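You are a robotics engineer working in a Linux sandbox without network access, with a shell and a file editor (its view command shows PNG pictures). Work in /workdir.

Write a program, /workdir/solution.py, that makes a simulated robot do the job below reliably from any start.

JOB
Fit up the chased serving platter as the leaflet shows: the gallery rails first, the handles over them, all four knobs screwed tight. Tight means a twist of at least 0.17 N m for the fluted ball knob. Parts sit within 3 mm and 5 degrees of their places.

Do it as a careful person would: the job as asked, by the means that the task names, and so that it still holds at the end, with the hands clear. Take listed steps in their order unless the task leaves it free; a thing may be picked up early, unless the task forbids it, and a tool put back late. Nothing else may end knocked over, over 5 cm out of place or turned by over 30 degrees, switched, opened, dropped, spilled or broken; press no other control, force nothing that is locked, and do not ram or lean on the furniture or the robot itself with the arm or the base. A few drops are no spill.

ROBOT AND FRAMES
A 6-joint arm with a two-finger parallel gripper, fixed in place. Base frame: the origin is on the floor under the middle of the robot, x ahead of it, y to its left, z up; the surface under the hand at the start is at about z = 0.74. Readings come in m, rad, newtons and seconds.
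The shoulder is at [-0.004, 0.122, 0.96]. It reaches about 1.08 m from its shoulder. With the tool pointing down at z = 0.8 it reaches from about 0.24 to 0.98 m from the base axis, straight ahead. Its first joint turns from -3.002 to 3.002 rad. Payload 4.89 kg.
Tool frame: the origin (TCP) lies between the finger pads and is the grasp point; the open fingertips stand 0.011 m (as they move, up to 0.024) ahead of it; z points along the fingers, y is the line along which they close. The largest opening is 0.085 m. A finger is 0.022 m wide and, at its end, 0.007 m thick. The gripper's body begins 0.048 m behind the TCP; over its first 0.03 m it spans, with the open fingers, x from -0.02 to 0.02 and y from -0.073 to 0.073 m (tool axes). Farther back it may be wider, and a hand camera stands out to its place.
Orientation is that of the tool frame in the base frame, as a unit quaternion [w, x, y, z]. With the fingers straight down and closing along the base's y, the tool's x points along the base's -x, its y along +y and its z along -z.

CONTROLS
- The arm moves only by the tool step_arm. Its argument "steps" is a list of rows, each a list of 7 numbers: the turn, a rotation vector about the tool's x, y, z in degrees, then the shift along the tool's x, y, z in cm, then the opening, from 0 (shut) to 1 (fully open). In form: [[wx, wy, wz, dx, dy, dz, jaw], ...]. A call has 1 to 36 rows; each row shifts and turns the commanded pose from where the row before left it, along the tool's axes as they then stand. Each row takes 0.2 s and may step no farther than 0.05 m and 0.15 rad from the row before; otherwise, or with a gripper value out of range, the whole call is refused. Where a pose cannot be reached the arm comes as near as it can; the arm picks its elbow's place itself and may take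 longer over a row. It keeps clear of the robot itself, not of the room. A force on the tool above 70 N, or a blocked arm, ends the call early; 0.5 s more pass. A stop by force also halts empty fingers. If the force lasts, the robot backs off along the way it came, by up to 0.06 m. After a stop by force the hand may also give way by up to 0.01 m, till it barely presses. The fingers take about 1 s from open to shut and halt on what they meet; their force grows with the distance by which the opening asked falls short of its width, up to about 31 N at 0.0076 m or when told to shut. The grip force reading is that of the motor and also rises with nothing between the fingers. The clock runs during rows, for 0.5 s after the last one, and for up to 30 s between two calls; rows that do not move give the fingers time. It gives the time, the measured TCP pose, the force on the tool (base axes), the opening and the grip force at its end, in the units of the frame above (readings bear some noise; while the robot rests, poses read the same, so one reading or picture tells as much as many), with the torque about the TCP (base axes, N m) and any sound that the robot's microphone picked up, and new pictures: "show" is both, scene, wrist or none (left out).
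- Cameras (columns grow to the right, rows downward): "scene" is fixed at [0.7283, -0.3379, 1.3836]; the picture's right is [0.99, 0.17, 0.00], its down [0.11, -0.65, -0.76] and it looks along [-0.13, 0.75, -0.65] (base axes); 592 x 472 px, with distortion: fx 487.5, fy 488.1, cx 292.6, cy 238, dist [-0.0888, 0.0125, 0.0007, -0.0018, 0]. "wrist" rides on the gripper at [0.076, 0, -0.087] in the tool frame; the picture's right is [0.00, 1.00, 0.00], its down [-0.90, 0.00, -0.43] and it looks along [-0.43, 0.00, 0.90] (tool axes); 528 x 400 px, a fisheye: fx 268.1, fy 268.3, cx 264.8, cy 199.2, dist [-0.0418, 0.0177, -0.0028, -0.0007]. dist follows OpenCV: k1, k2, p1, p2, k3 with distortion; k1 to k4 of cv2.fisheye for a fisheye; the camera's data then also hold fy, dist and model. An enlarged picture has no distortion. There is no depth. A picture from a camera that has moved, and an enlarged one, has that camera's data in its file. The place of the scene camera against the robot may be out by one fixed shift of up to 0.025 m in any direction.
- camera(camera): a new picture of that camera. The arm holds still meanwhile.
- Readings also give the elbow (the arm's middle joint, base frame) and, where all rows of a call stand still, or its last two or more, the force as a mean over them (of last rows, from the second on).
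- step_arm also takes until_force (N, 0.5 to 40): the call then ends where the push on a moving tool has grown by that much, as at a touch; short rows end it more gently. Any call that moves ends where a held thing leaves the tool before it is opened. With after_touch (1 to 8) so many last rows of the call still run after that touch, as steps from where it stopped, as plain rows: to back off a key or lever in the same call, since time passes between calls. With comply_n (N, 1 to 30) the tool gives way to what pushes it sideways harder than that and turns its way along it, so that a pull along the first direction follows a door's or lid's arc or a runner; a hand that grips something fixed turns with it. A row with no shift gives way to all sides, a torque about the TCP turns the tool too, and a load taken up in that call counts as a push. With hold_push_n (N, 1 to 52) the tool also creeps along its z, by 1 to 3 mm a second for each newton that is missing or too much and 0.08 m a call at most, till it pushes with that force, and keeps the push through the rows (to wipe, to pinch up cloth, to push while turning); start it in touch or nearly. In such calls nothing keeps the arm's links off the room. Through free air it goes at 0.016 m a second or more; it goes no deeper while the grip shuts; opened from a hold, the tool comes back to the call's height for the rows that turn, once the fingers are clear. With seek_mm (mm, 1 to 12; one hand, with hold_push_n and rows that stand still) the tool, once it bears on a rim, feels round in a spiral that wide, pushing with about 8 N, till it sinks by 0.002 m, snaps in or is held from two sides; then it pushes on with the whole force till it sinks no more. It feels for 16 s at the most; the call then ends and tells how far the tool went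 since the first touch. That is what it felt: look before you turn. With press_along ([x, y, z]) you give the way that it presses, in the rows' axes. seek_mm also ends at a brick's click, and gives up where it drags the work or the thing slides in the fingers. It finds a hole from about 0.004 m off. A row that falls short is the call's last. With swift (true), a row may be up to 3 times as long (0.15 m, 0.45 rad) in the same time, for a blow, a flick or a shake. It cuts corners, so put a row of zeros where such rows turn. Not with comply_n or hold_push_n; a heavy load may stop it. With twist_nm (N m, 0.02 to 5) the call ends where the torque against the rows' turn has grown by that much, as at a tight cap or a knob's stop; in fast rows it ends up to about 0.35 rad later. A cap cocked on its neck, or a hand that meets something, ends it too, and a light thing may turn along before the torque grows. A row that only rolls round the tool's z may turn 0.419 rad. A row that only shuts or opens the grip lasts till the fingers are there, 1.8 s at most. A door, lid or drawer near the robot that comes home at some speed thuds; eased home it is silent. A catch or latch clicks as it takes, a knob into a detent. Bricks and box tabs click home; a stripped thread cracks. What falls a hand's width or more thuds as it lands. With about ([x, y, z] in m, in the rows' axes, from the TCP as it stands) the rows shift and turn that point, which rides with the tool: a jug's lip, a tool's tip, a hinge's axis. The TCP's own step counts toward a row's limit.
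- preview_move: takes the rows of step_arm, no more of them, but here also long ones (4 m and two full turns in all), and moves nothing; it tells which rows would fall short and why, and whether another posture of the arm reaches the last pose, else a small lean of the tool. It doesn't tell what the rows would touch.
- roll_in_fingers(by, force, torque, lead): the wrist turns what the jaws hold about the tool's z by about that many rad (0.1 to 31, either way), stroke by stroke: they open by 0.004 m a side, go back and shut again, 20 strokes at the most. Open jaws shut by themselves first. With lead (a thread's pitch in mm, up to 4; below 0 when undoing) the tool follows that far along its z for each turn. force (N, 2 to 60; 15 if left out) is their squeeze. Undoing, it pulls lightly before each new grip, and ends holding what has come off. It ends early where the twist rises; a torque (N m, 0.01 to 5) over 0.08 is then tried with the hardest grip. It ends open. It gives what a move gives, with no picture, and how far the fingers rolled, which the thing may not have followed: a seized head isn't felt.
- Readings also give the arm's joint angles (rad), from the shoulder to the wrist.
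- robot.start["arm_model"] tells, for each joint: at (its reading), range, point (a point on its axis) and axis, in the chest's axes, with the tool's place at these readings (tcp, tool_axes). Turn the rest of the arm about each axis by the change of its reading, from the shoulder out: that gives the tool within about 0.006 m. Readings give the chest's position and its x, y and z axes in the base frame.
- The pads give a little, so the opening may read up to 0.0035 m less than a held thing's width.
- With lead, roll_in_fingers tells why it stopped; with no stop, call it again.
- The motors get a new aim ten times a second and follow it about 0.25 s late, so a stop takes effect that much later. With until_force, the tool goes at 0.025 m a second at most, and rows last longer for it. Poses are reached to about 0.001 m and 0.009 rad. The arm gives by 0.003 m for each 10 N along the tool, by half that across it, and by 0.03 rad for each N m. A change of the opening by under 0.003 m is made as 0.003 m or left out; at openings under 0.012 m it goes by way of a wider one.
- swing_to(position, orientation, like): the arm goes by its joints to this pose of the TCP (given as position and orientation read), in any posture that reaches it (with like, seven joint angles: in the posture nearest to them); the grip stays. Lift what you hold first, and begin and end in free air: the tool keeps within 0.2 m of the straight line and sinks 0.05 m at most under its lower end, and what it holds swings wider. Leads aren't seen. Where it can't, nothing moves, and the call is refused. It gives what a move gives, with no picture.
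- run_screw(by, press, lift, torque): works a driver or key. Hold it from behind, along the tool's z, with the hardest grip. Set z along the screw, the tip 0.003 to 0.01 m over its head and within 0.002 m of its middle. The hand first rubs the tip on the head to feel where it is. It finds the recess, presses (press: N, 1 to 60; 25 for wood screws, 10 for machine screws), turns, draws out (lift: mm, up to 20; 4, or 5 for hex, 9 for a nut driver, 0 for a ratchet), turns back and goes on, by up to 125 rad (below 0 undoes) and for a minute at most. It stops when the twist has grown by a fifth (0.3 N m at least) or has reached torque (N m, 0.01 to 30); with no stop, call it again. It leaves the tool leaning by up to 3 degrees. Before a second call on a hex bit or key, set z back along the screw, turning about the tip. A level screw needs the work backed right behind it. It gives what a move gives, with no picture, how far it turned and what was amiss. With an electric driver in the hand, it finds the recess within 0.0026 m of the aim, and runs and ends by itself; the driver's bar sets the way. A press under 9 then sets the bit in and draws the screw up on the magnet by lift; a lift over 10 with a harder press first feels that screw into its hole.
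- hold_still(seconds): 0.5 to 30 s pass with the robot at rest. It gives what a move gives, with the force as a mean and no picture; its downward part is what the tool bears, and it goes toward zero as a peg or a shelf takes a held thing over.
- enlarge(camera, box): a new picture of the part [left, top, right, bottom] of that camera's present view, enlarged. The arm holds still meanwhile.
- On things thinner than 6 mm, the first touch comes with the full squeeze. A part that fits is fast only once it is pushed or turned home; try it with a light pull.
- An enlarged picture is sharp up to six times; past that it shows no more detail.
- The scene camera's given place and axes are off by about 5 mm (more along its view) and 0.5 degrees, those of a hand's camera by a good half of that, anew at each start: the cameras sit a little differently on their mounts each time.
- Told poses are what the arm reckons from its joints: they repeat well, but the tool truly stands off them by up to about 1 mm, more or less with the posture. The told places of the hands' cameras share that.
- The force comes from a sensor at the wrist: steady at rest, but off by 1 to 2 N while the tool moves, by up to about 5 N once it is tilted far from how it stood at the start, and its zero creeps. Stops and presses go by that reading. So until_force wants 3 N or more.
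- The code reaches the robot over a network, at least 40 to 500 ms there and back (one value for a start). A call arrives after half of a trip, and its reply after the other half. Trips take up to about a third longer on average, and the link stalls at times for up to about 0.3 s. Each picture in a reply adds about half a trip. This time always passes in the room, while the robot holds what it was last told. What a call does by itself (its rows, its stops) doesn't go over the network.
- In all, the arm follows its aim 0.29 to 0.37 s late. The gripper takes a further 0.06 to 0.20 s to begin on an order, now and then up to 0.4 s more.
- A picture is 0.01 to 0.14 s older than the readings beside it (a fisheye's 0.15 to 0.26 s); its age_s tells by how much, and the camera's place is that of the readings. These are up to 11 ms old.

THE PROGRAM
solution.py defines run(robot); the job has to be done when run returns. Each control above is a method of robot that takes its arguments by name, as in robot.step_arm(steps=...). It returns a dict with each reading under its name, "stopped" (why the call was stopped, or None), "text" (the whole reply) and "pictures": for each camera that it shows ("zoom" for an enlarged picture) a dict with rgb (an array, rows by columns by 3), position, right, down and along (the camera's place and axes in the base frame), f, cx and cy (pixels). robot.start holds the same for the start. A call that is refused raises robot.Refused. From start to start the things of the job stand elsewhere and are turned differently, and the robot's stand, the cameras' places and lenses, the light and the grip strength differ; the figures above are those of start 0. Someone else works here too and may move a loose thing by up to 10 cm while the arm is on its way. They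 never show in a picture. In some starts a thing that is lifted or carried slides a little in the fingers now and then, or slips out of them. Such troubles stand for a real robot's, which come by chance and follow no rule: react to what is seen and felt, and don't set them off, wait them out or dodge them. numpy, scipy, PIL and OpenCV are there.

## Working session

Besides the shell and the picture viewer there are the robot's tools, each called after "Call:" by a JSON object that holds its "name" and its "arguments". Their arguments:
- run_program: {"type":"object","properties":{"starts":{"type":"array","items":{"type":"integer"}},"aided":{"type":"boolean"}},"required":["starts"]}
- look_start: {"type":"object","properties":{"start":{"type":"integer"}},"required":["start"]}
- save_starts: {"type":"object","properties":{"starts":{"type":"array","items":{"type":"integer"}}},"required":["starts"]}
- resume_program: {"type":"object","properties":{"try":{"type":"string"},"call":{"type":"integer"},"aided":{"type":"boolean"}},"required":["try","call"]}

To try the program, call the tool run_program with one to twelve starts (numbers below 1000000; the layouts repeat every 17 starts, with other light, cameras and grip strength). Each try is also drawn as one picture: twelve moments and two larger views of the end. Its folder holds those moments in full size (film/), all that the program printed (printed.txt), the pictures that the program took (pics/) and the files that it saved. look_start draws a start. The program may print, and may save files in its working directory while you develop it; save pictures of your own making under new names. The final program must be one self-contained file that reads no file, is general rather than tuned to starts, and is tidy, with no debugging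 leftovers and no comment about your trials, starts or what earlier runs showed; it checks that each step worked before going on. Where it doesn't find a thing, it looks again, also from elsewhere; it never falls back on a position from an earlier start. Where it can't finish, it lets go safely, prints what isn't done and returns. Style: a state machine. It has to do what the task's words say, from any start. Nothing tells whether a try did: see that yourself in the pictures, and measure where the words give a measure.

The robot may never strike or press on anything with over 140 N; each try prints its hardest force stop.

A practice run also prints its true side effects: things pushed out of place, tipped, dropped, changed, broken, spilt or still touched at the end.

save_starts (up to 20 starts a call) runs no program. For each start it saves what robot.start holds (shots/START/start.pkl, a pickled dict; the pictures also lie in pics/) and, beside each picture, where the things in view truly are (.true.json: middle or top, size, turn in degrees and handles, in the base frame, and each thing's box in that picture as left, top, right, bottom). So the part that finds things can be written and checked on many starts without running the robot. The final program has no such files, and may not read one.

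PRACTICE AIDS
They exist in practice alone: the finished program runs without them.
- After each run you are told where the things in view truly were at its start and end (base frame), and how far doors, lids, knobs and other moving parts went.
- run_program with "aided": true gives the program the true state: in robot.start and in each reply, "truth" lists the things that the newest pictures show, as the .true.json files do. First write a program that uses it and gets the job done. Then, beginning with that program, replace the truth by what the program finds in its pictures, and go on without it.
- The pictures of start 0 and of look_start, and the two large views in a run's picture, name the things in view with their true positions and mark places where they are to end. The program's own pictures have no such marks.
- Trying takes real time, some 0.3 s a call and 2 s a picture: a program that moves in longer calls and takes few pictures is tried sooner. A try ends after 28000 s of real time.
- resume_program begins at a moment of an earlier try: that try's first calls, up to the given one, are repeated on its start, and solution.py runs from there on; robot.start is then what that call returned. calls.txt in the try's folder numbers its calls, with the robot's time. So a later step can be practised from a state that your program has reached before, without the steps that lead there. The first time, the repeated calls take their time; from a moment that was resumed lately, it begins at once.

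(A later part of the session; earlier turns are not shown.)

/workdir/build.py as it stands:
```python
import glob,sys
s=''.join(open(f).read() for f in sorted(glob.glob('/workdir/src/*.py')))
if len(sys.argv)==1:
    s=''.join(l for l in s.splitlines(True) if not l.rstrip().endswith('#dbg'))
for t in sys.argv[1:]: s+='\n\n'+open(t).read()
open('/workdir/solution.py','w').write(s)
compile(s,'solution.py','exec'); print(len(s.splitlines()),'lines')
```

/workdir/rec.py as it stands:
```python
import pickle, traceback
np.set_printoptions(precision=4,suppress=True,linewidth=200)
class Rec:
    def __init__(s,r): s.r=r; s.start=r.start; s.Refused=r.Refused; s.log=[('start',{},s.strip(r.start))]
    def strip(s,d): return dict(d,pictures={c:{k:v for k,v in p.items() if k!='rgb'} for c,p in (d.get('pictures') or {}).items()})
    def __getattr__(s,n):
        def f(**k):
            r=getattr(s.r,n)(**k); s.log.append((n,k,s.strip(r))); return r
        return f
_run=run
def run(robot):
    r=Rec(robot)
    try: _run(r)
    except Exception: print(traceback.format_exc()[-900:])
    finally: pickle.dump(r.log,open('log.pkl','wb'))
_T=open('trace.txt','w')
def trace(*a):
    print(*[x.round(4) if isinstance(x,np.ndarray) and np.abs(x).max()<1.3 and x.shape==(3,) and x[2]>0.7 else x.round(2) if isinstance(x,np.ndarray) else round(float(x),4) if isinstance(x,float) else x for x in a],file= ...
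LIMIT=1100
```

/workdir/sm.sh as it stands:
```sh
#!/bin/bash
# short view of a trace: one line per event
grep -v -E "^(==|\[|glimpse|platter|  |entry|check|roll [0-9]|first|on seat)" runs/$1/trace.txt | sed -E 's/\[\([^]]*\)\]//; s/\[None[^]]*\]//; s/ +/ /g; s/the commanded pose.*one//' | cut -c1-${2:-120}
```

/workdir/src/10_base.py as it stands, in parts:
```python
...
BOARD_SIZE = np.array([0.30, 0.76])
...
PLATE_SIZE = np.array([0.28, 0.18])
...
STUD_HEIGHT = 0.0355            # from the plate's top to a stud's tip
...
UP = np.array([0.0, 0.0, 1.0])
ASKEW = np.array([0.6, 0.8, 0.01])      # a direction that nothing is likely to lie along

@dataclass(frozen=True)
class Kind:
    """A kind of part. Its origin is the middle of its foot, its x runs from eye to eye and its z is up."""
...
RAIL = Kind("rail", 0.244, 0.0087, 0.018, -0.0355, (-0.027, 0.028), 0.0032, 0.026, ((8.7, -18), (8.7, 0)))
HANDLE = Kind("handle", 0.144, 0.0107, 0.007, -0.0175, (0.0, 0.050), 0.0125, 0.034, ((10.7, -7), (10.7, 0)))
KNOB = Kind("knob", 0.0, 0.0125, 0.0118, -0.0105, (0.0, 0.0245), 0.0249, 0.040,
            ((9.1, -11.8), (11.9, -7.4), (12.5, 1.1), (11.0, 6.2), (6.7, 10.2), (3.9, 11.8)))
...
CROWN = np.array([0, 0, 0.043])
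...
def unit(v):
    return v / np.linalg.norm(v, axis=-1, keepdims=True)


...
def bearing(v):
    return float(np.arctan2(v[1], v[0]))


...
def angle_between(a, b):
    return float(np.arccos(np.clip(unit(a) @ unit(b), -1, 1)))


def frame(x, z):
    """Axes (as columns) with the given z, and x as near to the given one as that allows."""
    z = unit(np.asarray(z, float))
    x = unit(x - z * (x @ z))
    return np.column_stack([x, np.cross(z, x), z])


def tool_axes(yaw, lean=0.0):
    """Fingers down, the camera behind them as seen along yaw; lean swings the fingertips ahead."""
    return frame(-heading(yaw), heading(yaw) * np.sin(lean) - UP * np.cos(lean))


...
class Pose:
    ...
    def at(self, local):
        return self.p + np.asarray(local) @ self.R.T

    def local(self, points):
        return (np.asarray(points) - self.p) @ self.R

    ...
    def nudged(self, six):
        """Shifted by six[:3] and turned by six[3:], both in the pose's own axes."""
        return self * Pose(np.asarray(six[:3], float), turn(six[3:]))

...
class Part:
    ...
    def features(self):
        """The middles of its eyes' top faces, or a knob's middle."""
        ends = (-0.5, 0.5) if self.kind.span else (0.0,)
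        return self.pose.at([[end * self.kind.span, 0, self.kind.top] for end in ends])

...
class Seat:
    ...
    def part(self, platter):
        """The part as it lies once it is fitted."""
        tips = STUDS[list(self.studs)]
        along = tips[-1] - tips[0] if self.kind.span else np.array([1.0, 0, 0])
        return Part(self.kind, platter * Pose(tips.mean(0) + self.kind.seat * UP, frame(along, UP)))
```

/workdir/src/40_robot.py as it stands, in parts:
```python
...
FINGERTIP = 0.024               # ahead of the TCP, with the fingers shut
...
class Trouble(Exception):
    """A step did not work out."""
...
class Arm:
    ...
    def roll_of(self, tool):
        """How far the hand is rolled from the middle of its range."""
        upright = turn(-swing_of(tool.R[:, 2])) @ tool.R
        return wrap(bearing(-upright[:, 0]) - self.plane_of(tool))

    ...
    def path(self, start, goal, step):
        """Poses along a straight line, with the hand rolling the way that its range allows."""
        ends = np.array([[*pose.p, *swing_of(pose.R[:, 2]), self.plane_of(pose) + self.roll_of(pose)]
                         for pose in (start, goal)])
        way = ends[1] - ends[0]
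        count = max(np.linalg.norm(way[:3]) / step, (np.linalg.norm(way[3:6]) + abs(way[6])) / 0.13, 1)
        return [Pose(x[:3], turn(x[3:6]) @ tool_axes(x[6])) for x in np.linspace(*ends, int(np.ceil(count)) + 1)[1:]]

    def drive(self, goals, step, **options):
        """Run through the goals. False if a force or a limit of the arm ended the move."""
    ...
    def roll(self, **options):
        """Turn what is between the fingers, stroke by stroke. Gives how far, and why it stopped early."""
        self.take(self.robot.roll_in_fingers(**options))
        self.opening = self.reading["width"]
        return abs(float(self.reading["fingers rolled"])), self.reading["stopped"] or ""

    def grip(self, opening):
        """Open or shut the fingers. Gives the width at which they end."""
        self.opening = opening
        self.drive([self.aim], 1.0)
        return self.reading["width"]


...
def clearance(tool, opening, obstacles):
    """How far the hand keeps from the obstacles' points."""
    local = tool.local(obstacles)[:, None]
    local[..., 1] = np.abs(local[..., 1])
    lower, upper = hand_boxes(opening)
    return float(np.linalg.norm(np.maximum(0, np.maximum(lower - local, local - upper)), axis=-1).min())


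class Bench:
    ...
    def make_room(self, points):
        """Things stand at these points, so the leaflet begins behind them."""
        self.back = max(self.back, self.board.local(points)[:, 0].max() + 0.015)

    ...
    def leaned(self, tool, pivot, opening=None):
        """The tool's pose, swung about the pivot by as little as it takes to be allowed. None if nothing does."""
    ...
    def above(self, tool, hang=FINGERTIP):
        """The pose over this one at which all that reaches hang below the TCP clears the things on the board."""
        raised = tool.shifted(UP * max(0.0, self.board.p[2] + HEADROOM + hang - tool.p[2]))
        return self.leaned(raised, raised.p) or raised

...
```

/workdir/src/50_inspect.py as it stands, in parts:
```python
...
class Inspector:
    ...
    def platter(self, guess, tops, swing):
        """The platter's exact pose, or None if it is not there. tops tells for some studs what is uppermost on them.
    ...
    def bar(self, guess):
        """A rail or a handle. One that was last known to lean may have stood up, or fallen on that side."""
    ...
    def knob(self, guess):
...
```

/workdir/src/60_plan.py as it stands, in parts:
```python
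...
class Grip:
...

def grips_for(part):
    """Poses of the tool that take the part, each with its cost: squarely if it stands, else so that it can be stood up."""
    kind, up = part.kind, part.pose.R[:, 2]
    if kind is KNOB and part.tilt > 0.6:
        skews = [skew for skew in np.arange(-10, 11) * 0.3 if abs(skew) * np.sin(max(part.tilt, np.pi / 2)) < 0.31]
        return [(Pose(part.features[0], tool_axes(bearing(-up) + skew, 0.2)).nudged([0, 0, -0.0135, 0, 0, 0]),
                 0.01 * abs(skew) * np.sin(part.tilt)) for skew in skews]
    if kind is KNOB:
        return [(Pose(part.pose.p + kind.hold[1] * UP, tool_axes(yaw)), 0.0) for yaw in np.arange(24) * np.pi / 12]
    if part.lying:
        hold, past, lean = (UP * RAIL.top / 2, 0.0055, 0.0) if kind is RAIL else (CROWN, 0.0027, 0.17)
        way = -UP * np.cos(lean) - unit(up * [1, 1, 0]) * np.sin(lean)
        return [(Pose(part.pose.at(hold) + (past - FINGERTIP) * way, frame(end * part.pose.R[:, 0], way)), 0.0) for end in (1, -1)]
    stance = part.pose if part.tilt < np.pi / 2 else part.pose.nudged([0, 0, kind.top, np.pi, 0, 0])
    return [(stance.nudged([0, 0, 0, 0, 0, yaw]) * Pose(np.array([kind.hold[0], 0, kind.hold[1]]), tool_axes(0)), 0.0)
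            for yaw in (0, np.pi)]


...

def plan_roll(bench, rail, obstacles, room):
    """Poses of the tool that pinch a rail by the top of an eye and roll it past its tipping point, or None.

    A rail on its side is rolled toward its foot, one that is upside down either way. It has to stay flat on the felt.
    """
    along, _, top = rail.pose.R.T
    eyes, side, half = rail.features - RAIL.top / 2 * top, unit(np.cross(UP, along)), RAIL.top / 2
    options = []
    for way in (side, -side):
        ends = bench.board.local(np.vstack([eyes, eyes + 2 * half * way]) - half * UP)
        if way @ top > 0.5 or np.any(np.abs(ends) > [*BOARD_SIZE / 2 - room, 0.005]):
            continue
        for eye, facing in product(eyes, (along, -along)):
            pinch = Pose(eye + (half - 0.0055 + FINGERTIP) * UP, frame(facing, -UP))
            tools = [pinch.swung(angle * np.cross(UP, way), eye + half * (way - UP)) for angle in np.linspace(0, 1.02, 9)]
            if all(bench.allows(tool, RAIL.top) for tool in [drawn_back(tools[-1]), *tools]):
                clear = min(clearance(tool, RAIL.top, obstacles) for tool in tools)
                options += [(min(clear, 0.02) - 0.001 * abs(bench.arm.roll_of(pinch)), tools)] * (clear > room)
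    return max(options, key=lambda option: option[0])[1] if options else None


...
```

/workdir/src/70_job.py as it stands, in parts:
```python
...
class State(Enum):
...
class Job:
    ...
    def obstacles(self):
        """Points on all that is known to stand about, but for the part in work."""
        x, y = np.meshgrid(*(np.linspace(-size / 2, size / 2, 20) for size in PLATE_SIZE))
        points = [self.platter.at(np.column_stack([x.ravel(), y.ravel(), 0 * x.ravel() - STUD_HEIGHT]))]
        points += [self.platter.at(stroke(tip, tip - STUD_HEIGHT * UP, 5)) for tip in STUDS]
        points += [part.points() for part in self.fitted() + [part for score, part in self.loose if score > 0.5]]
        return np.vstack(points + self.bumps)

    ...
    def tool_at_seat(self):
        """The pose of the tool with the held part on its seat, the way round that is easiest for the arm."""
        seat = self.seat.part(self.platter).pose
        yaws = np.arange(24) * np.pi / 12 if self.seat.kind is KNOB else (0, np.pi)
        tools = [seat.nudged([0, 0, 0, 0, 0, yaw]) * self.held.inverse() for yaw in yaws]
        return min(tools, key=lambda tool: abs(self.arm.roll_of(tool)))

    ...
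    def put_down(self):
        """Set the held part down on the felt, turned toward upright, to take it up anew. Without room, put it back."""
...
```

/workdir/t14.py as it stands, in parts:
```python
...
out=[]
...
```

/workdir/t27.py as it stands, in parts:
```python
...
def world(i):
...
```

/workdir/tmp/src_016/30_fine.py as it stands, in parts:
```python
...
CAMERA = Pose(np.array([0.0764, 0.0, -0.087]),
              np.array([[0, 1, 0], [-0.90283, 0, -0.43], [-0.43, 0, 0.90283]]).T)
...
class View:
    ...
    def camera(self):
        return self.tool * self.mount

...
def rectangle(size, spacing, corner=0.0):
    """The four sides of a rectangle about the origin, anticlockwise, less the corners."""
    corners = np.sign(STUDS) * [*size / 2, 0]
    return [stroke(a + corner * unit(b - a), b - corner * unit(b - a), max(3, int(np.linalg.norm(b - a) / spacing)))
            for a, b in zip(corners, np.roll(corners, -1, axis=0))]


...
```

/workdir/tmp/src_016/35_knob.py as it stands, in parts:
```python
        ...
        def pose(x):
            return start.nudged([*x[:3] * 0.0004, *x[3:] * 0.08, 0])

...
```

View /workdir/tmp/a.png

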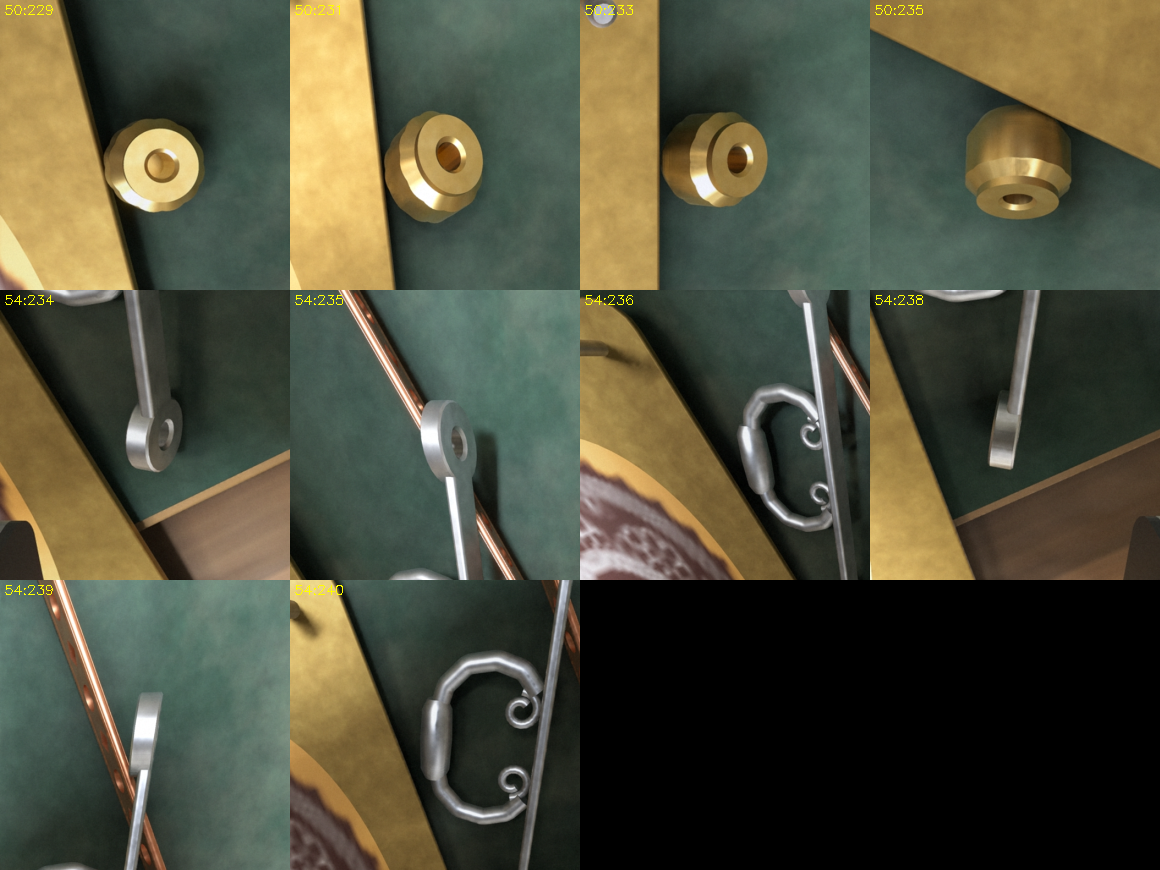

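```bash
cd /workdir && python3 - <<'EOF'
def sub(f,a,b,n=1):
    s=open(f).read(); assert s.count(a)>=1,(f,a); assert n!=1 or s.count(a)==1,(f,a,s.count(a)); open(f,'w').write(s.replace(a,b))
B,R,I,P,J='src/10_base.py','src/40_robot.py','src/50_inspect.py','src/60_plan.py','src/70_job.py'
a=open(P).read(); i=a.index("def grips_for("); j=a.index("def plan_roll(")
a=a[:i]+'''def knob_grips(knob):
    """Poses of the tool that take a knob, each with its cost. One that lies is best taken with its top toward the camera."""
    if knob.tilt < 0.6:
        grips = [(Pose(knob.pose.p + KNOB.hold[1] * UP, tool_axes(yaw)), 0.0) for yaw in np.arange(24) * np.pi / 12]
    else:
        grips = []
        for skew in np.arange(-10, 11) * 0.3:
            tool = Pose(knob.features[0], tool_axes(bearing(-knob.pose.R[:, 2]) + skew, 0.2)).nudged([0, 0, -0.0135, 0, 0, 0])
            awry = abs(skew) * np.sin(max(knob.tilt, np.pi / 2))
            grips.append((tool, 0.01 * awry if awry < 0.31 else LAST_RESORT + 0.001 * awry))
    return grips + [(tool.nudged([aside, 0, 0, 0, 0, 0]), cost + LAST_RESORT) for tool, cost in grips for aside in (-0.005, 0.005)]


def bar_grips(bar):
    """Poses of the tool that take a rail or a handle, each with its cost. A lying handle is taken ready to be stood up."""
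    kind = bar.kind
    if not bar.lying:
        stance = bar.pose if bar.tilt < np.pi / 2 else bar.pose.nudged([0, 0, kind.top, np.pi, 0, 0])
        return [(stance.nudged([0, 0, 0, 0, 0, yaw]) * Pose(np.array([kind.hold[0], 0, kind.hold[1]]), tool_axes(0)), 0.0)
                for yaw in (0, np.pi)]
    if kind is RAIL:
        past, holds = 0.0055, [([x, 0, RAIL.top / 2], 0.0, LAST_RESORT * (x != 0)) for x in (0, -0.05, 0.05)]
    else:
        past, holds = 0.0027, [(CROWN, 0.17, 0.0), (CROWN, -0.3, LAST_RESORT)]
    grips = []
    for (hold, lean, cost), end in product(holds, (1, -1)):
        way = -UP * np.cos(lean) - unit(bar.pose.R[:, 2] * [1, 1, 0]) * np.sin(lean)
        grips.append((Pose(bar.pose.at(hold) + (past - FINGERTIP) * way, frame(end * bar.pose.R[:, 0], way)), cost))
    return grips


def plan_grip(bench, part, obstacles):
    """The grip that takes the part with the most room, the least lean and the least roll."""
    on_felt = part.points()[:, 2].min() > bench.board.p[2] - 0.004
    if not on_felt:
        obstacles = np.vstack([obstacles] + [bench.board.at(line) for inset in (0, 0.02, 0.04)
                                             for line in rectangle(BOARD_SIZE - inset, 0.008)])
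    options, openings = [], (part.kind.opening, part.kind.width + 0.009)
    if part.lying:
        openings = [0.008 + (RAIL.top if part.kind is RAIL else HANDLE.width)]
    for (wanted, cost), opening in product(knob_grips(part) if part.kind is KNOB else bar_grips(part), openings):
        tool = bench.leaned(wanted, wanted.at([0, 0, 0.012]), opening)
        if tool:
            lean, clear = angle_between(tool.R[:, 2], wanted.R[:, 2]), clearance(tool, opening, obstacles)
            merit = min(clear, 0.008) - 3 * LAST_RESORT * (clear < 0.0007) + 0.1 * opening - 0.02 * lean - cost
            square = lean < 1e-3 and not cost and part.tilt < 0.6 and (on_felt or part.kind is not KNOB)
            options.append((merit - 0.0003 * abs(bench.arm.roll_of(tool)), Grip(tool, opening, square)))
    if not options:
        raise Trouble(f"a {part.kind.name} is out of reach")
    return max(options, key=lambda option: option[0])[1]


'''+a[j:]
open(P,'w').write(a)
sub(P,"@dataclass\nclass Grip:","LAST_RESORT = 0.012             # the cost of a grip that is only good for getting a part out of a tight place\n\n\n@dataclass\nclass Grip:")
sub(J,'''        points = [self.platter.at(np.column_stack([x.ravel(), y.ravel(), 0 * x.ravel() - STUD_HEIGHT]))]
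''','''        plate = np.vstack([np.column_stack([x.ravel(), y.ravel(), 0 * x.ravel()]), *rectangle(PLATE_SIZE, 0.004)])
        points = [self.platter.at(plate - STUD_HEIGHT * UP)]
''')
EOF
cat > t29.py <<'EOF'
# grips chosen in every layout
from t27 import *
for i in range(17):
    job,parts=world(i); out=[]; t0=time.time()
    for n,p in enumerate(parts):
        order={RAIL:0,HANDLE:1,KNOB:2}
        job.loose=[(1,q) for q in parts if q is not p and order[q.kind]>=order[p.kind]]; job.bench.make_room(p.points())
        ob=job.obstacles()
        try: g=plan_grip(job.bench,p,ob); out.append('%s%s%.0f'%(p.kind.name[0],'' if g.square else '!%.0f/'%np.degrees(angle_between(g.tool.R[:,2],-UP)),1e3*clearance(g.tool,g.opening,ob)))
        except Trouble: out.append('OUT')
    print(i,*out,'%.1fs'%(time.time()-t0))
job,parts=world(14); job.loose=[]; ob=job.obstacles()
k=Part(KNOB,Pose(np.array([0.4744,0.53,0.7604])-KNOB.top*np.array([0.52,-0.16,-0.84]),frame(ASKEW,np.array([0.52,-0.16,-0.84]))))
g=plan_grip(job.bench,k,ob); print(g.tool.local(k.features[0]),g.tool.R.T@k.pose.R[:,2],g.opening,clearance(g.tool,g.opening,ob))
job,parts=world(1); job.loose=[]; ob=job.obstacles()
k=Part(HANDLE,Pose(np.array([0.5083,0.5013,0.762]),frame(np.array([.96,.26,0]),np.array([0.26,-0.96,-0.11]))))
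g=plan_grip(job.bench,k,ob); print(g.tool.local(k.pose.p),g.tool.R[:,2],g.opening,clearance(g.tool,g.opening,ob))
EOF
python3 t29.py
```

```text
0 r1 h63 r72 h60 k!3/86 k103 k24 k24 1.4s
1 r13 h79 r53 h185 k188 k84 k85 k50 1.1s
2 r25 h95 r15 h53 k160 k!3/158 k!9/24 k24 1.7s
3 r13 h63 r65 h42 k!3/50 k69 k21 k26 1.4s
4 r17 h41 r35 h111 k36 k29 k32 k19 1.2s
5 r13 h64 r7 h93 k102 k74 k40 k40 1.1s
6 r50 h61 r46 h102 k131 k125 k127 k37 1.0s
7 r13 h80 r24 h91 k181 k97 k71 k71 1.2s
8 r13 h78 r31 h112 k28 k28 k71 k126 1.0s
9 r27 h42 r18 h71 k32 k32 k72 k44 1.2s
10 r75 h79 r10 h63 k218 k40 k40 k40 1.1s
11 r21 h95 r7 h66 k36 k165 k72 k!2/15 1.3s
12 r10 h87 r91 h90 k91 k41 k47 k!3/21 1.5s
13 r13 h73 r84 h84 k167 k114 k!7/85 k!0/91 1.7s
14 r43 h100 r12 h103 k171 k28 k10 k!3/160 1.4s
15 r27 h85 r58 h117 k93 k70 k104 k!3/192 1.2s
16 r49 h91 r33 h83 k161 k138 k114 k126 1.2s
[-0.005   0.      0.0135] [-0.3149  0.2323  0.9202] 0.04 0.005239800646551201
[0.     0.0429 0.0239] [-0.0442  0.1633 -0.9856] 0.0205 0.0
```

```bash
cd /workdir && cat > exp3.py <<'EOF'
class Job(Job):
    todo=[0,2,4]; dropped=False; others=[]
    def choose(s):
        if not s.todo: return State.FINISH
        s.seat=s.seats[s.todo[0]]
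        return super().choose()
    def survey(s):
        r=super().survey()
        if s.dropped: s.loose=[(min(sc,0.505) if any(o.kind is q.kind and np.linalg.norm((o.pose.p-q.pose.p)[:2])<0.02 for o in s.others) else sc+0.08,q) for sc,q in s.loose]
        return r
    def inspect(s):
        s.seat=None
        return super().inspect() if s.inspector.camera.mount is CAMERA else State.CHOOSE
    def align(s):
        arm=s.arm
        if s.dropped:
            trace('RIGHTED',s.part.kind.name); s.todo=s.todo[1:]; s.dropped=False; s.put_down(); s.loose.append((0.51,s.part)); s.visits.clear(); s.bumps.clear(); return State.CHOOSE
        rng=np.random.default_rng(int(1e4*abs(arm.pose.p[0])))
        t=s.tool_at_seat(); a=s.bench.above(arm.aim,s.hang); P=arm.path(a,s.bench.above(t,s.hang),0.02)
        p=P[int(rng.uniform(0,0.6)*len(P))].nudged([0,0,0,{RAIL:0.85,HANDLE:0.4,KNOB:0.5}[s.part.kind]*rng.choice([-1,1]),0,0])
        s.others=[q for sc,q in s.loose if sc>0.55]
        arm.drive([a,p,p],0.035); s.held=None; arm.grip(0.05); s.dropped=True; trace('dropped',s.part.kind.name,arm.pose.p)
        s.visits.clear()
        s.survey()
        return State.CHOOSE
EOF
sed -i 's/^LIMIT=.*/LIMIT=1300/' rec.py; python3 build.py exp3.py rec.py
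```

```text
1670 lines
```

Call:
{"name": "run_program", "arguments": {"starts": [197,214,161,157,158,164,165,166,160,159], "aided": true}}

```text
start 197: the program ran to its end; ended at 863 s after 428 calls; force stops 0; side effects: none; picture: runs/018_start197/film.png
truly, at the start (base frame, m): chased serving platter middle [0.646, 0.389, 0.77], turned 50.0 degrees; pierced gallery rail middle [0.384, 0.286, 0.749], turned -39.0 degrees; arched scroll handle middle [0.356, 0.564, 0.775], turned -43.0 degrees; pierced gallery rail middle [0.703, 0.265, 0.759], turned 47.0 degrees; arched scroll handle middle [0.735, 0.208, 0.775], turned -43.0 degrees; fluted ball knob middle [0.232, 0.602, 0.762], turned -34.0 degrees; fluted ball knob middle [0.514, 0.51, 0.762], turned -85.0 degrees; fluted ball knob middle [0.729, 0.047, 0.762], turned 88.0 degrees; fluted ball knob middle [0.669, 0.102, 0.762], turned 100.0 degrees; green felt board middle [0.545, 0.386, 0.745], turned -43.0 degrees
truly, at the end (base frame, m): chased serving platter middle [0.646, 0.389, 0.77], turned 50.0 degrees; pierced gallery rail middle [0.417, 0.505, 0.762], turned 50.0 degrees; arched scroll handle middle [0.348, 0.571, 0.775], turned -43.0 degrees; pierced gallery rail middle [0.529, 0.241, 0.759], turned 137.0 degrees; arched scroll handle middle [0.688, 0.252, 0.759], turned 122.0 degrees; fluted ball knob middle [0.232, 0.602, 0.762], turned -34.0 degrees; fluted ball knob middle [0.772, 0.124, 0.762], turned 13.0 degrees; fluted ball knob middle [0.729, 0.047, 0.762], turned 88.0 degrees; fluted ball knob middle [0.669, 0.102, 0.762], turned 100.0 degrees; green felt board middle [0.545, 0.386, 0.745], turned -43.0 degrees
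Not fitted: 2 x rail, 2 x handle, 4 x knob
Last trouble: the fingers missed the rail

start 214: the program ran to its end; ended at 580 s after 329 calls; force stops 0; side effects: none; picture: runs/018_start214/film.png
truly, at the start (base frame, m): chased serving platter middle [0.646, 0.389, 0.77], turned 50.0 degrees; pierced gallery rail middle [0.384, 0.286, 0.749], turned -39.0 degrees; arched scroll handle middle [0.356, 0.564, 0.775], turned -43.0 degrees; pierced gallery rail middle [0.703, 0.265, 0.759], turned 47.0 degrees; arched scroll handle middle [0.735, 0.208, 0.775], turned -43.0 degrees; fluted ball knob middle [0.232, 0.602, 0.762], turned -34.0 degrees; fluted ball knob middle [0.514, 0.51, 0.762], turned -85.0 degrees; fluted ball knob middle [0.729, 0.047, 0.762], turned 88.0 degrees; fluted ball knob middle [0.669, 0.102, 0.762], turned 100.0 degrees; green felt board middle [0.545, 0.386, 0.745], turned -43.0 degrees
truly, at the end (base frame, m): chased serving platter middle [0.646, 0.389, 0.77], turned 50.0 degrees; pierced gallery rail middle [0.412, 0.506, 0.759], turned 47.0 degrees; arched scroll handle middle [0.356, 0.564, 0.775], turned -43.0 degrees; pierced gallery rail middle [0.703, 0.265, 0.759], turned 47.0 degrees; arched scroll handle middle [0.735, 0.208, 0.775], turned -43.0 degrees; fluted ball knob middle [0.232, 0.602, 0.762], turned -34.0 degrees; fluted ball knob middle [0.514, 0.51, 0.762], turned -85.0 degrees; fluted ball knob middle [0.729, 0.047, 0.762], turned 88.0 degrees; fluted ball knob middle [0.669, 0.102, 0.762], turned 100.0 degrees; green felt board middle [0.545, 0.386, 0.745], turned -43.0 degrees
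Not fitted: 2 x rail, 2 x handle, 4 x knob
Last trouble: something was not found, or did not go on

start 161: the program ran to its end; ended at 853 s after 449 calls; force stops 0; side effects: none; picture: runs/018_start161/film.png
truly, at the start (base frame, m): chased serving platter middle [0.582, -0.388, 0.775], turned 21.0 degrees; pierced gallery rail middle [0.677, -0.192, 0.759], turned -49.0 degrees; arched scroll handle middle [0.726, -0.15, 0.775], turned -139.0 degrees; pierced gallery rail middle [0.334, -0.431, 0.759], turned 130.0 degrees; arched scroll handle middle [0.236, -0.526, 0.775], turned 140.0 degrees; fluted ball knob middle [0.554, -0.117, 0.762], turned 92.0 degrees; fluted ball knob middle [0.571, -0.185, 0.762], turned -41.0 degrees; fluted ball knob middle [0.38, -0.283, 0.762], turned -46.0 degrees; fluted ball knob middle [0.347, -0.653, 0.762], turned 108.0 degrees; green felt board middle [0.529, -0.32, 0.745], turned -139.0 degrees; leaflet middle [0.748, -0.626, 0.873], turned -144.0 degrees
truly, at the end (base frame, m): chased serving platter middle [0.582, -0.388, 0.775], turned 21.0 degrees; pierced gallery rail middle [0.677, -0.192, 0.759], turned -49.0 degrees; arched scroll handle middle [0.735, -0.146, 0.775], turned -139.0 degrees; pierced gallery rail middle [0.36, -0.468, 0.759], turned 121.0 degrees; arched scroll handle middle [0.293, -0.527, 0.757], turned -72.0 degrees; fluted ball knob middle [0.554, -0.117, 0.762], turned 92.0 degrees; fluted ball knob middle [0.571, -0.185, 0.762], turned -41.0 degrees; fluted ball knob middle [0.452, -0.231, 0.762], turned -171.0 degrees; fluted ball knob middle [0.347, -0.653, 0.762], turned 108.0 degrees; green felt board middle [0.529, -0.32, 0.745], turned -139.0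 degrees
Not fitted: 2 x rail, 2 x handle, 4 x knob
Last trouble: something was not found, or did not go on

start 157: the program ran to its end; ended at 829 s after 446 calls; force stops 0; side effects: none; picture: runs/018_start157/film.png
truly, at the start (base frame, m): chased serving platter middle [0.665, 0.428, 0.775], turned -47.0 degrees; pierced gallery rail middle [0.542, 0.566, 0.759], turned -147.0 degrees; arched scroll handle middle [0.473, 0.605, 0.775], turned -47.0 degrees; pierced gallery rail middle [0.896, 0.354, 0.759], turned -45.0 degrees; arched scroll handle middle [0.917, 0.163, 0.775], turned 41.0 degrees; fluted ball knob middle [0.477, 0.681, 0.762], turned 140.0 degrees; fluted ball knob middle [0.39, 0.691, 0.762], turned -64.0 degrees; fluted ball knob middle [0.774, 0.239, 0.762], turned 101.0 degrees; fluted ball knob middle [0.65, 0.245, 0.762], turned 13.0 degrees; green felt board middle [0.65, 0.415, 0.745], turned -47.0 degrees
truly, at the end (base frame, m): chased serving platter middle [0.665, 0.429, 0.775], turned -47.0 degrees; pierced gallery rail middle [0.516, 0.562, 0.759], turned 43.0 degrees; arched scroll handle middle [0.544, 0.545, 0.762], turned 136.0 degrees; pierced gallery rail middle [0.896, 0.354, 0.759], turned -45.0 degrees; arched scroll handle middle [0.861, 0.161, 0.775], turned 133.0 degrees; fluted ball knob middle [0.483, 0.687, 0.762], turned 139.0 degrees; fluted ball knob middle [0.39, 0.691, 0.762], turned -64.0 degrees; fluted ball knob middle [0.652, 0.394, 0.776], turned 43.0 degrees; fluted ball knob middle [0.65, 0.245, 0.762], turned 13.0 degrees; green felt board middle [0.65, 0.415, 0.745], turned -47.0 degrees
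Not fitted: 2 x rail, 2 x handle, 4 x knob
Last trouble: a part slipped out of the fingers

start 158: the program ran to its end; ended at 938 s after 425 calls; force stops 0; side effects: none; picture: runs/018_start158/film.png
truly, at the start (base frame, m): chased serving platter middle [0.58, 0.332, 0.775], turned -8.0 degrees; pierced gallery rail middle [0.414, 0.449, 0.759], turned 46.0 degrees; arched scroll handle middle [0.367, 0.494, 0.775], turned -44.0 degrees; pierced gallery rail middle [0.692, 0.176, 0.759], turned 46.0 degrees; arched scroll handle middle [0.689, 0.052, 0.775], turned 175.0 degrees; fluted ball knob middle [0.234, 0.455, 0.762], turned -9.0 degrees; fluted ball knob middle [0.293, 0.57, 0.762], turned 158.0 degrees; fluted ball knob middle [0.835, 0.074, 0.762], turned 31.0 degrees; fluted ball knob middle [0.895, 0.139, 0.762], turned 152.0 degrees
truly, at the end (base frame, m): chased serving platter middle [0.58, 0.332, 0.775], turned -8.0 degrees; pierced gallery rail middle [0.414, 0.449, 0.759], turned 46.0 degrees; arched scroll handle middle [0.366, 0.528, 0.775], turned -45.0 degrees; pierced gallery rail middle [0.762, 0.136, 0.759], turned 85.0 degrees; arched scroll handle middle [0.718, 0.14, 0.759], turned 37.0 degrees; fluted ball knob middle [0.265, 0.438, 0.762], turned -29.0 degrees; fluted ball knob middle [0.293, 0.57, 0.762], turned 158.0 degrees; fluted ball knob middle [0.835, 0.074, 0.762], turned 31.0 degrees; fluted ball knob middle [0.895, 0.139, 0.762], turned 152.0 degrees; green felt board middle [0.553, 0.312, 0.745], turned -44.0 degrees
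Not fitted: 2 x rail, 2 x handle, 4 x knob
Last trouble: a part slipped out of the fingers

start 164: the program ran to its end; ended at 846 s after 443 calls; force stops 0; side effects: none; picture: runs/018_start164/film.png
truly, at the start (base frame, m): chased serving platter middle [0.661, 0.513, 0.775], turned -48.0 degrees; pierced gallery rail middle [0.516, 0.645, 0.759], turned 42.0 degrees; arched scroll handle middle [0.445, 0.689, 0.775], turned -48.0 degrees; pierced gallery rail middle [0.777, 0.355, 0.759], turned 42.0 degrees; arched scroll handle middle [0.777, 0.293, 0.775], turned 138.0 degrees; fluted ball knob middle [0.463, 0.526, 0.762], turned 142.0 degrees; fluted ball knob middle [0.457, 0.829, 0.762], turned -35.0 degrees; fluted ball knob middle [0.883, 0.353, 0.762], turned 91.0 degrees; fluted ball knob middle [0.825, 0.512, 0.762], turned 114.0 degrees; green felt board middle [0.646, 0.5, 0.745], turned -48.0 degrees
truly, at the end (base frame, m): chased serving platter middle [0.661, 0.513, 0.775], turned -48.0 degrees; pierced gallery rail middle [0.516, 0.645, 0.759], turned 42.0 degrees; arched scroll handle middle [0.439, 0.696, 0.775], turned -47.0 degrees; pierced gallery rail middle [0.879, 0.244, 0.759], turned 42.0 degrees; arched scroll handle middle [0.789, 0.324, 0.759], turned -44.0 degrees; fluted ball knob middle [0.463, 0.526, 0.762], turned 142.0 degrees; fluted ball knob middle [0.457, 0.829, 0.762], turned -35.0 degrees; fluted ball knob middle [0.739, 0.219, 0.762], turned 54.0 degrees; fluted ball knob middle [0.825, 0.512, 0.762], turned 114.0 degrees; green felt board middle [0.646, 0.5, 0.745], turned -48.0 degrees
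Not fitted: 2 x rail, 2 x handle, 4 x knob
Last trouble: a part slipped out of the fingers

start 165: the program ran to its end; ended at 936 s after 484 calls; force stops 0; side effects: none; picture: runs/018_start165/film.png
truly, at the start (base frame, m): chased serving platter middle [0.612, 0.515, 0.775], turned -23.0 degrees; pierced gallery rail middle [0.42, 0.598, 0.759], turned 45.0 degrees; arched scroll handle middle [0.344, 0.61, 0.775], turned 149.0 degrees; pierced gallery rail middle [0.546, 0.272, 0.759], turned -65.0 degrees; arched scroll handle middle [0.862, 0.348, 0.775], turned 104.0 degrees; fluted ball knob middle [0.433, 0.774, 0.762], turned -125.0 degrees; fluted ball knob middle [0.38, 0.483, 0.762], turned -126.0 degrees; fluted ball knob middle [0.797, 0.208, 0.762], turned -128.0 degrees; fluted ball knob middle [0.865, 0.211, 0.754], turned -70.0 degrees
truly, at the end (base frame, m): chased serving platter middle [0.612, 0.515, 0.775], turned -24.0 degrees; pierced gallery rail middle [0.659, 0.245, 0.759], turned 125.0 degrees; arched scroll handle middle [0.347, 0.611, 0.775], turned 135.0 degrees; pierced gallery rail middle [0.546, 0.272, 0.759], turned -65.0 degrees; arched scroll handle middle [0.789, 0.424, 0.757], turned -138.0 degrees; fluted ball knob middle [0.433, 0.774, 0.762], turned -125.0 degrees; fluted ball knob middle [0.38, 0.483, 0.762], turned -126.0 degrees; fluted ball knob middle [0.771, 0.212, 0.762], turned 150.0 degrees; fluted ball knob middle [0.864, 0.212, 0.752], turned -67.0 degrees; green felt board middle [0.558, 0.46, 0.745], turned -45.0 degrees
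Not fitted: 2 x rail, 2 x handle, 4 x knob
Last trouble: the fingers missed the rail's eye

start 166: the program ran to its end; ended at 632 s after 287 calls; force stops 0; side effects: none; picture: runs/018_start166/film.png
truly, at the start (base frame, m): chased serving platter middle [0.583, 0.377, 0.775], turned 113.0 degrees; pierced gallery rail middle [0.341, 0.482, 0.759], turned 47.0 degrees; arched scroll handle middle [0.294, 0.526, 0.775], turned -43.0 degrees; pierced gallery rail middle [0.371, 0.268, 0.759], turned 121.0 degrees; arched scroll handle middle [0.577, 0.086, 0.775], turned -159.0 degrees; fluted ball knob middle [0.145, 0.488, 0.762], turned 70.0 degrees; fluted ball knob middle [0.278, 0.641, 0.762], turned -52.0 degrees; fluted ball knob middle [0.861, 0.103, 0.752], turned 40.0 degrees; fluted ball knob middle [0.72, 0.026, 0.752], turned 76.0 degrees; green felt board middle [0.483, 0.348, 0.745], turned -43.0 degrees
truly, at the end (base frame, m): chased serving platter middle [0.583, 0.377, 0.775], turned 113.0 degrees; pierced gallery rail middle [0.403, 0.372, 0.759], turned 117.0 degrees; arched scroll handle middle [0.295, 0.526, 0.775], turned -43.0 degrees; pierced gallery rail middle [0.371, 0.268, 0.759], turned 121.0 degrees; arched scroll handle middle [0.563, 0.104, 0.759], turned 42.0 degrees; fluted ball knob middle [0.145, 0.488, 0.762], turned 70.0 degrees; fluted ball knob middle [0.317, 0.675, 0.762], turned -173.0 degrees; fluted ball knob middle [0.861, 0.103, 0.752], turned 40.0 degrees; fluted ball knob middle [0.72, 0.026, 0.752], turned 76.0 degrees; green felt board middle [0.483, 0.348, 0.745], turned -43.0 degrees
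Not fitted: 2 x rail, 2 x handle, 4 x knob
Last trouble: a part slipped out of the fingers

start 160: the program ran to its end; ended at 472 s after 250 calls; force stops 0; side effects: none; picture: runs/018_start160/film.png
truly, at the start (base frame, m): chased serving platter middle [0.608, 0.451, 0.775], turned -104.0 degrees; pierced gallery rail middle [0.43, 0.533, 0.759], turned 49.0 degrees; arched scroll handle middle [0.381, 0.575, 0.775], turned -41.0 degrees; pierced gallery rail middle [0.725, 0.278, 0.759], turned 49.0 degrees; arched scroll handle middle [0.916, 0.23, 0.775], turned -38.0 degrees; fluted ball knob middle [0.251, 0.526, 0.762], turned -20.0 degrees; fluted ball knob middle [0.415, 0.678, 0.762], turned -118.0 degrees; fluted ball knob middle [0.792, 0.109, 0.762], turned -112.0 degrees; fluted ball knob middle [0.773, 0.246, 0.762], turned 61.0 degrees; green felt board middle [0.578, 0.405, 0.745], turned -41.0 degrees
truly, at the end (base frame, m): chased serving platter middle [0.608, 0.451, 0.775], turned -104.0 degrees; pierced gallery rail middle [0.455, 0.514, 0.759], turned 69.0 degrees; arched scroll handle middle [0.393, 0.554, 0.759], turned 135.0 degrees; pierced gallery rail middle [0.725, 0.278, 0.759], turned 49.0 degrees; arched scroll handle middle [0.858, 0.247, 0.775], turned -10.0 degrees; fluted ball knob middle [0.288, 0.552, 0.762], turned -6.0 degrees; fluted ball knob middle [0.415, 0.678, 0.762], turned -118.0 degrees; fluted ball knob middle [0.792, 0.109, 0.762], turned -112.0 degrees; fluted ball knob middle [0.773, 0.246, 0.762], turned 61.0 degrees; green felt board middle [0.578, 0.405, 0.745], turned -41.0 degrees
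Not fitted: 2 x rail, 2 x handle, 4 x knob
Last trouble: something was not found, or did not go on

start 159: the program ran to its end; ended at 784 s after 429 calls; force stops 0; side effects: none; picture: runs/018_start159/film.png
truly, at the start (base frame, m): chased serving platter middle [0.631, 0.375, 0.77], turned -131.0 degrees; pierced gallery rail middle [0.415, 0.302, 0.759], turned -37.0 degrees; arched scroll handle middle [0.396, 0.499, 0.775], turned 53.0 degrees; pierced gallery rail middle [0.751, 0.146, 0.759], turned 47.0 degrees; arched scroll handle middle [0.833, 0.08, 0.775], turned 140.0 degrees; fluted ball knob middle [0.301, 0.422, 0.762], turned -65.0 degrees; fluted ball knob middle [0.424, 0.6, 0.762], turned 104.0 degrees; fluted ball knob middle [0.938, 0.154, 0.762], turned -92.0 degrees; fluted ball knob middle [0.748, 0.248, 0.762], turned 40.0 degrees
truly, at the end (base frame, m): chased serving platter middle [0.631, 0.375, 0.77], turned -131.0 degrees; pierced gallery rail middle [0.483, 0.231, 0.759], turned -42.0 degrees; arched scroll handle middle [0.437, 0.491, 0.775], turned 137.0 degrees; pierced gallery rail middle [0.752, 0.146, 0.759], turned 47.0 degrees; arched scroll handle middle [0.699, 0.209, 0.759], turned -76.0 degrees; fluted ball knob middle [0.301, 0.422, 0.762], turned -65.0 degrees; fluted ball knob middle [0.424, 0.6, 0.762], turned 104.0 degrees; fluted ball knob middle [0.938, 0.154, 0.762], turned -92.0 degrees; fluted ball knob middle [0.765, 0.028, 0.762], turned -82.0 degrees; green felt board middle [0.608, 0.279, 0.745], turned -43.0 degrees
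Not fitted: 2 x rail, 2 x handle, 4 x knob
Last trouble: something was not found, or did not go on
```

```bash
cd /workdir && cat > sm2.sh <<'EOF'
#!/bin/bash
./sm.sh $1 ${2:-100} | grep -v -E "^(rail|handle) [04] |^rest|^grip.*True|^rolled None|^low" | head -${3:-40}
EOF
chmod +x sm2.sh; for s in 197 214 161 157; do echo "--- $s"; ./sm2.sh 018_start$s 100 34; done
```

```text
--- 197
grip 0.0032 25.7 [-0.1, -0.4, 0.6] [-26.37 -0.34 10.37] False 0
down True [ 0.61 -0.28 -1.27] [-0.5, -0.5, 0.3]
pinch 3.1 0.018 [-0.1, -0.6, 0.8] [-0.06 1.09 -0.96]
down True [-0.11 -0.55 0.67] [-1.1, 4.3, 3.1]
pinch 3.1 0.018 [-0.6, -0.8, 0.7] [ 1.4 -0.57 0.12]
down True [-0.4791 -0.08 1.2493] [-1.0, 4.3, 3.3]
rail 1 [0.4227 0.5013 0.7551] [ 1.84 -1.04 -0.18]
rail 1 [0.4227 0.5013 0.7551] [ 1.84 -1.04 -0.18]
lying rail 3 [0.42, 0.27, 0.37, None] [0.4303 0.4921 0.7631] [-0.71 0.71 0. ] [ 2.72 -4.2 -1.16]
dropped rail [0.6651 0.2757 0.872 ]
TROUBLE the fingers missed the rail [0.6829 0.2567 0.7777]
RIGHTED rail
down True [-0.06 -0.35 0.3 ] [-1.1, -0.7, 0.8]
dropped handle [0.7077 0.2229 0.894 ]
RIGHTED handle
down True [-0.49 -0.1 -0.05] [0.1, -0.7, 0.2]
knob 0.65 [0.5144 0.5102 0.7611] [0.0149 0.0103 0.9998] [-0.3545 0.4431 1.0837]
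dropped knob [0.6093 0.522 0.8689]
knob 0.45 [0.6588 0.5598 0.7514] [-0.9 0.34 -0.28] [-1.1 1.71 -8.55]
grip 0.0266 29.9 [-1.2, -0.3, 1.6] [ 5.16 -9.72 10.35] False 14
down True [ 0.31 -0.51 3.25] [0.2, 0.7, 0.9]
knob 0.57 [0.5072 0.4801 0.7624] [-0.34 0.93 0.12] [-1.51 0.9 -3.38]
grip 0.0248 29.9 [0.6, -0.2, 1.9] [-11.38 0.25 17.24] False 11
down True [ 0.14 -0.58 1.38] [-1.1, 2.7, 3.5]
knob 0.65 [0.7732 0.1251 0.7608] [0.0666 0.0068 0.9978] [ 0.53 1.52 -3.72]
RIGHTED knob
down True [ 0.17 0.08 -0.92] [-0.2, -0.3, 0.1]
--- 214
rail 3 [0.3873 0.2854 0.7389] [ 1.63 0.44 -3.12]
grip 0.0032 33.2 [-0.5, 0.2, 0.3] [-26.66 -0.95 10.06] False 0
down True [ 0.14 0.77 -1.15] [-0.5, 0.0, 0.1]
rail 3 [0.4143 0.5071 0.7462] [-0.31 -1.06 -2.68]
rail 2 [0.414 0.5068 0.7465] [-0.18 -0.14 0.32]
rail 2 [0.414 0.5068 0.7465] [-0.18 -0.14 0.32]
lying rail 0 [0.4081 0.5003 0.7552] [0.67 0.74 0. ] [0. 0. 0.]
rail 3 [0.4143 0.5067 0.7455] [1.23 2.17 3.5 ]
rail 3 [0.4146 0.5068 0.7453] [ 0.43 0.29 -0.2 ]
rail 2 [0.4143 0.5071 0.7457] [-0.15 0.48 0.4 ]
rail 2 [0.4143 0.5071 0.7457] [-0.15 0.48 0.4 ]
lying rail 0 [0.4085 0.4999 0.7543] [0.66 0.75 0. ] [0. 0. 0.]
rail 2 [0.7033 0.2646 0.7468] [-5.37 -0.71 4.77]
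rail 2 [0.7033 0.2646 0.7468] [-5.37 -0.71 4.77]
rail 2 [0.4143 0.5067 0.7445] [0.91 1.16 2.47]
rail 2 [0.4143 0.5067 0.7445] [0.91 1.16 2.47]
rail 2 [0.4142 0.5067 0.7444] [1.11 2.35 2.4 ]
rail 2 [0.4142 0.5067 0.7444] [1.11 2.35 2.4 ]
rail 2 [0.7057 0.2653 0.745 ] [-0. 1.29 2.97]
rail 2 [0.7057 0.2653 0.745 ] [-0. 1.29 2.97]
rail 2 [0.7034 0.2647 0.7464] [-1.65 -0.23 4.4 ]
rail 2 [0.7034 0.2647 0.7464] [-1.65 -0.23 4.4 ]
rail 2 [0.4144 0.5068 0.7443] [0.54 1.21 2.3 ]
rail 2 [0.4144 0.5068 0.7443] [0.54 1.21 2.3 ]
rail 2 [0.4142 0.507 0.7444] [1.17 2.73 2.39]
rail 2 [0.4142 0.507 0.7444] [1.17 2.73 2.39]
rail 2 [0.7034 0.2648 0.7463] [-2.29 0.41 4.28]
rail 2 [0.7034 0.2648 0.7463] [-2.29 0.41 4.28]
--- 161
dropped rail [ 0.4229 -0.3699 0.8736]
lying rail 4 [0.65, 0.4, 0.64, 0.38] [ 0.4512 -0.3412 0.766 ] [0.21 0.98 0. ] [ 0.72 -0.1 6.03]
grip 0.0181 23.7 [-0.1, -0.5, 0.5] [-49.92 -8.75 15.02] False 0
down True [-0.28 -0.07 0.59] [0.0, 0.1, 0.8]
lying rail 4 [0.68, 0.48, 0.67, 0.48] [ 0.352 -0.4949 0.7592] [0.98 0.18 0. ] [-0.41 0.03 0.18]
pinch 1.6 0.0181 [0.0, -0.1, 0.2] [0.35 0.89 2.12]
down True [ 0.04 -0.08 0.45] [1.0, 0.4, 0.4]
RIGHTED rail
down True [-0.01 -0. 0.43] [-0.2, -0.5, -1.4]
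dropped handle [ 0.2718 -0.5116 0.8949]
RIGHTED handle
down True [-0.32 0.16 -0.31] [0.3, 0.2, 0.1]
knob 0.67 [ 0.3793 -0.2829 0.7612] [ 0.0278 -0.0365 0.9989] [ 0.0958 -0.1654 1.2117]
dropped knob [ 0.4765 -0.2813 0.87 ]
knob 0.5 [ 0.4161 -0.3204 0.7625] [0.6229 0.0763 0.7786] [-0.81 -0.13 2.53]
grip 0.0256 24.1 [-0.2, -1.2, 1.6] [-5.89 2.46 23.48] False 11
down True [0.89 0.3 4.99] [-0.2, -0.9, 1.0]
knob 0.11 [ 0.3765 -0.2729 0.7714] [-0.0198 -0.0069 0.9998] [-8.6 16.06 4.65]
knob 0.7 [ 0.3681 -0.2715 0.7616] [-0.51 -0.12 -0.85] [-0.92 -0.64 1.6 ]
grip 0.0265 23.7 [-1.0, -0.4, 0.2] [-4.47 -2.91 2.42] False 18
down True [-0.66 0.6 9.37] [1.0, 0.4, 0.8]
knob 0.74 [ 0.4076 -0.2725 0.7618] [ 0.09 0.85 -0.52] [ 12.6 5.89 -10.09]
grip 0.0244 23.7 [0.9, -0.6, 2.6] [-11.34 0.58 9.82] False 13
down True [ 1.14 -0.21 0. ] [0.2, -0.3, -1.2]
knob 0.02 [ 0.4489 -0.2304 0.7839] [-0.67 0.74 0.04] [-4.61 0.15 19.23]
knob 0.57 [ 0.3957 -0.1827 0.751 ] [ 0.0519 -0.0219 0.9984] [-0.72 -0.08 -9.01]
touched on the way down [-0.26 -0.18 -7.43] [-0.6, -0.5, 1.4]
grip 0.0256 23.8 [0.0, -1.8, 2.1] [-1.12 4.16 32.02] False 19
down True [0.36 0.38 2.59] [-0.1, -1.8, 1.7]
knob 0.65 [ 0.4499 -0.2303 0.7607] [ 0.0694 -0.0697 0.9952] [-3.02 0.11 -3.67]
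RIGHTED knob
down True [-1.04 -0.2 0.13] [-0.3, 0.2, 1.3]
--- 157
dropped rail [0.5462 0.4947 0.8724]
lying rail 3 [0.4, 0.69, 0.35, 0.65] [0.5739 0.432 0.766 ] [ 0.18 -0.98 0. ] [ 0.84 -0.31 6.01]
grip 0.0179 33.2 [-0.6, -0.3, 3.4] [50.81 8.98 21.69] False 0
down True [0.1 0.3 0.6] [0.1, -0.5, -1.3]
lying rail 4 [0.4, 0.67, 0.34, 0.65] [0.5746 0.4318 0.7681] [ 0.18 -0.98 -0. ] [ 0.56 -0.61 1.39]
grip 0.0179 33.6 [-1.5, -0.8, 4.8] [-0.41 9.11 19.7 ] False 0
down True [0.12 0.19 2.09] [-0.5, 0.2, 0.8]
lying rail 4 [0.5, 0.68, 0.5, 0.72] [0.5113 0.5619 0.7596] [ 0.89 -0.45 -0. ] [-0.08 -0.84 -0.92]
pinch 1.6 0.0179 [-0.1, 0.3, 1.1] [-0.57 -0.06 -0.62]
down False [-0.05 0.44 0.51] [-0.8, -1.4, 5.6]
lying rail 4 [0.51, 0.68, 0.49, 0.7] [0.514 0.5612 0.7597] [ 0.88 -0.47 -0. ] [13.94 -7.42 -5.58]
pinch 1.6 0.0179 [-0.6, 0.5, 1.2] [ 0.4 -0.27 0.51]
down False [ 0.62 -0.04 0.14] [-0.3, -1.7, 5.4]
TROUBLE the fingers missed the rail [0.4961 0.5407 0.7789]
RIGHTED rail
down True [-0.07 0.46 1.89] [-0.5, -0.2, 0.6]
TROUBLE a part slipped out of the fingers [0.555 0.5244 0.8955]
dropped handle [0.8263 0.2572 0.8934]
lying handle 2 [0.52, 0.55] [0.8249 0.2498 0.762 ] [-0.02 -0.99 -0.11] [-0.5 0.72 1.65]
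grip 0.0129 33.4 [-0.5, 0.1, 0.3] [-0.11 43.33 23.45] False 10
down True [ 0.2402 -0.0979 1.0695] [-0.5, -0.2, 2.0]
RIGHTED handle
down True [-0.53 0.11 0.7 ] [-0.3, 0.1, 0.3]
knob 0.05 [0.8017 0.2437 0.7479] [-0.71 0.62 0.33] [ -9.53 15.12 -12.11]
knob 0.66 [0.774 0.2349 0.7623] [ 0.101 -0.0027 0.9949] [-1.45 -0.47 2.34]
dropped knob [0.6724 0.3297 0.8695]
knob 0.63 [0.4765 0.6805 0.7621] [-0.0015 0.0511 0.9987] [-0.14 0.01 2.15]
RIGHTED knob
down True [ 0.17 -0.38 0.25] [-0.1, 0.2, 0.8]
```

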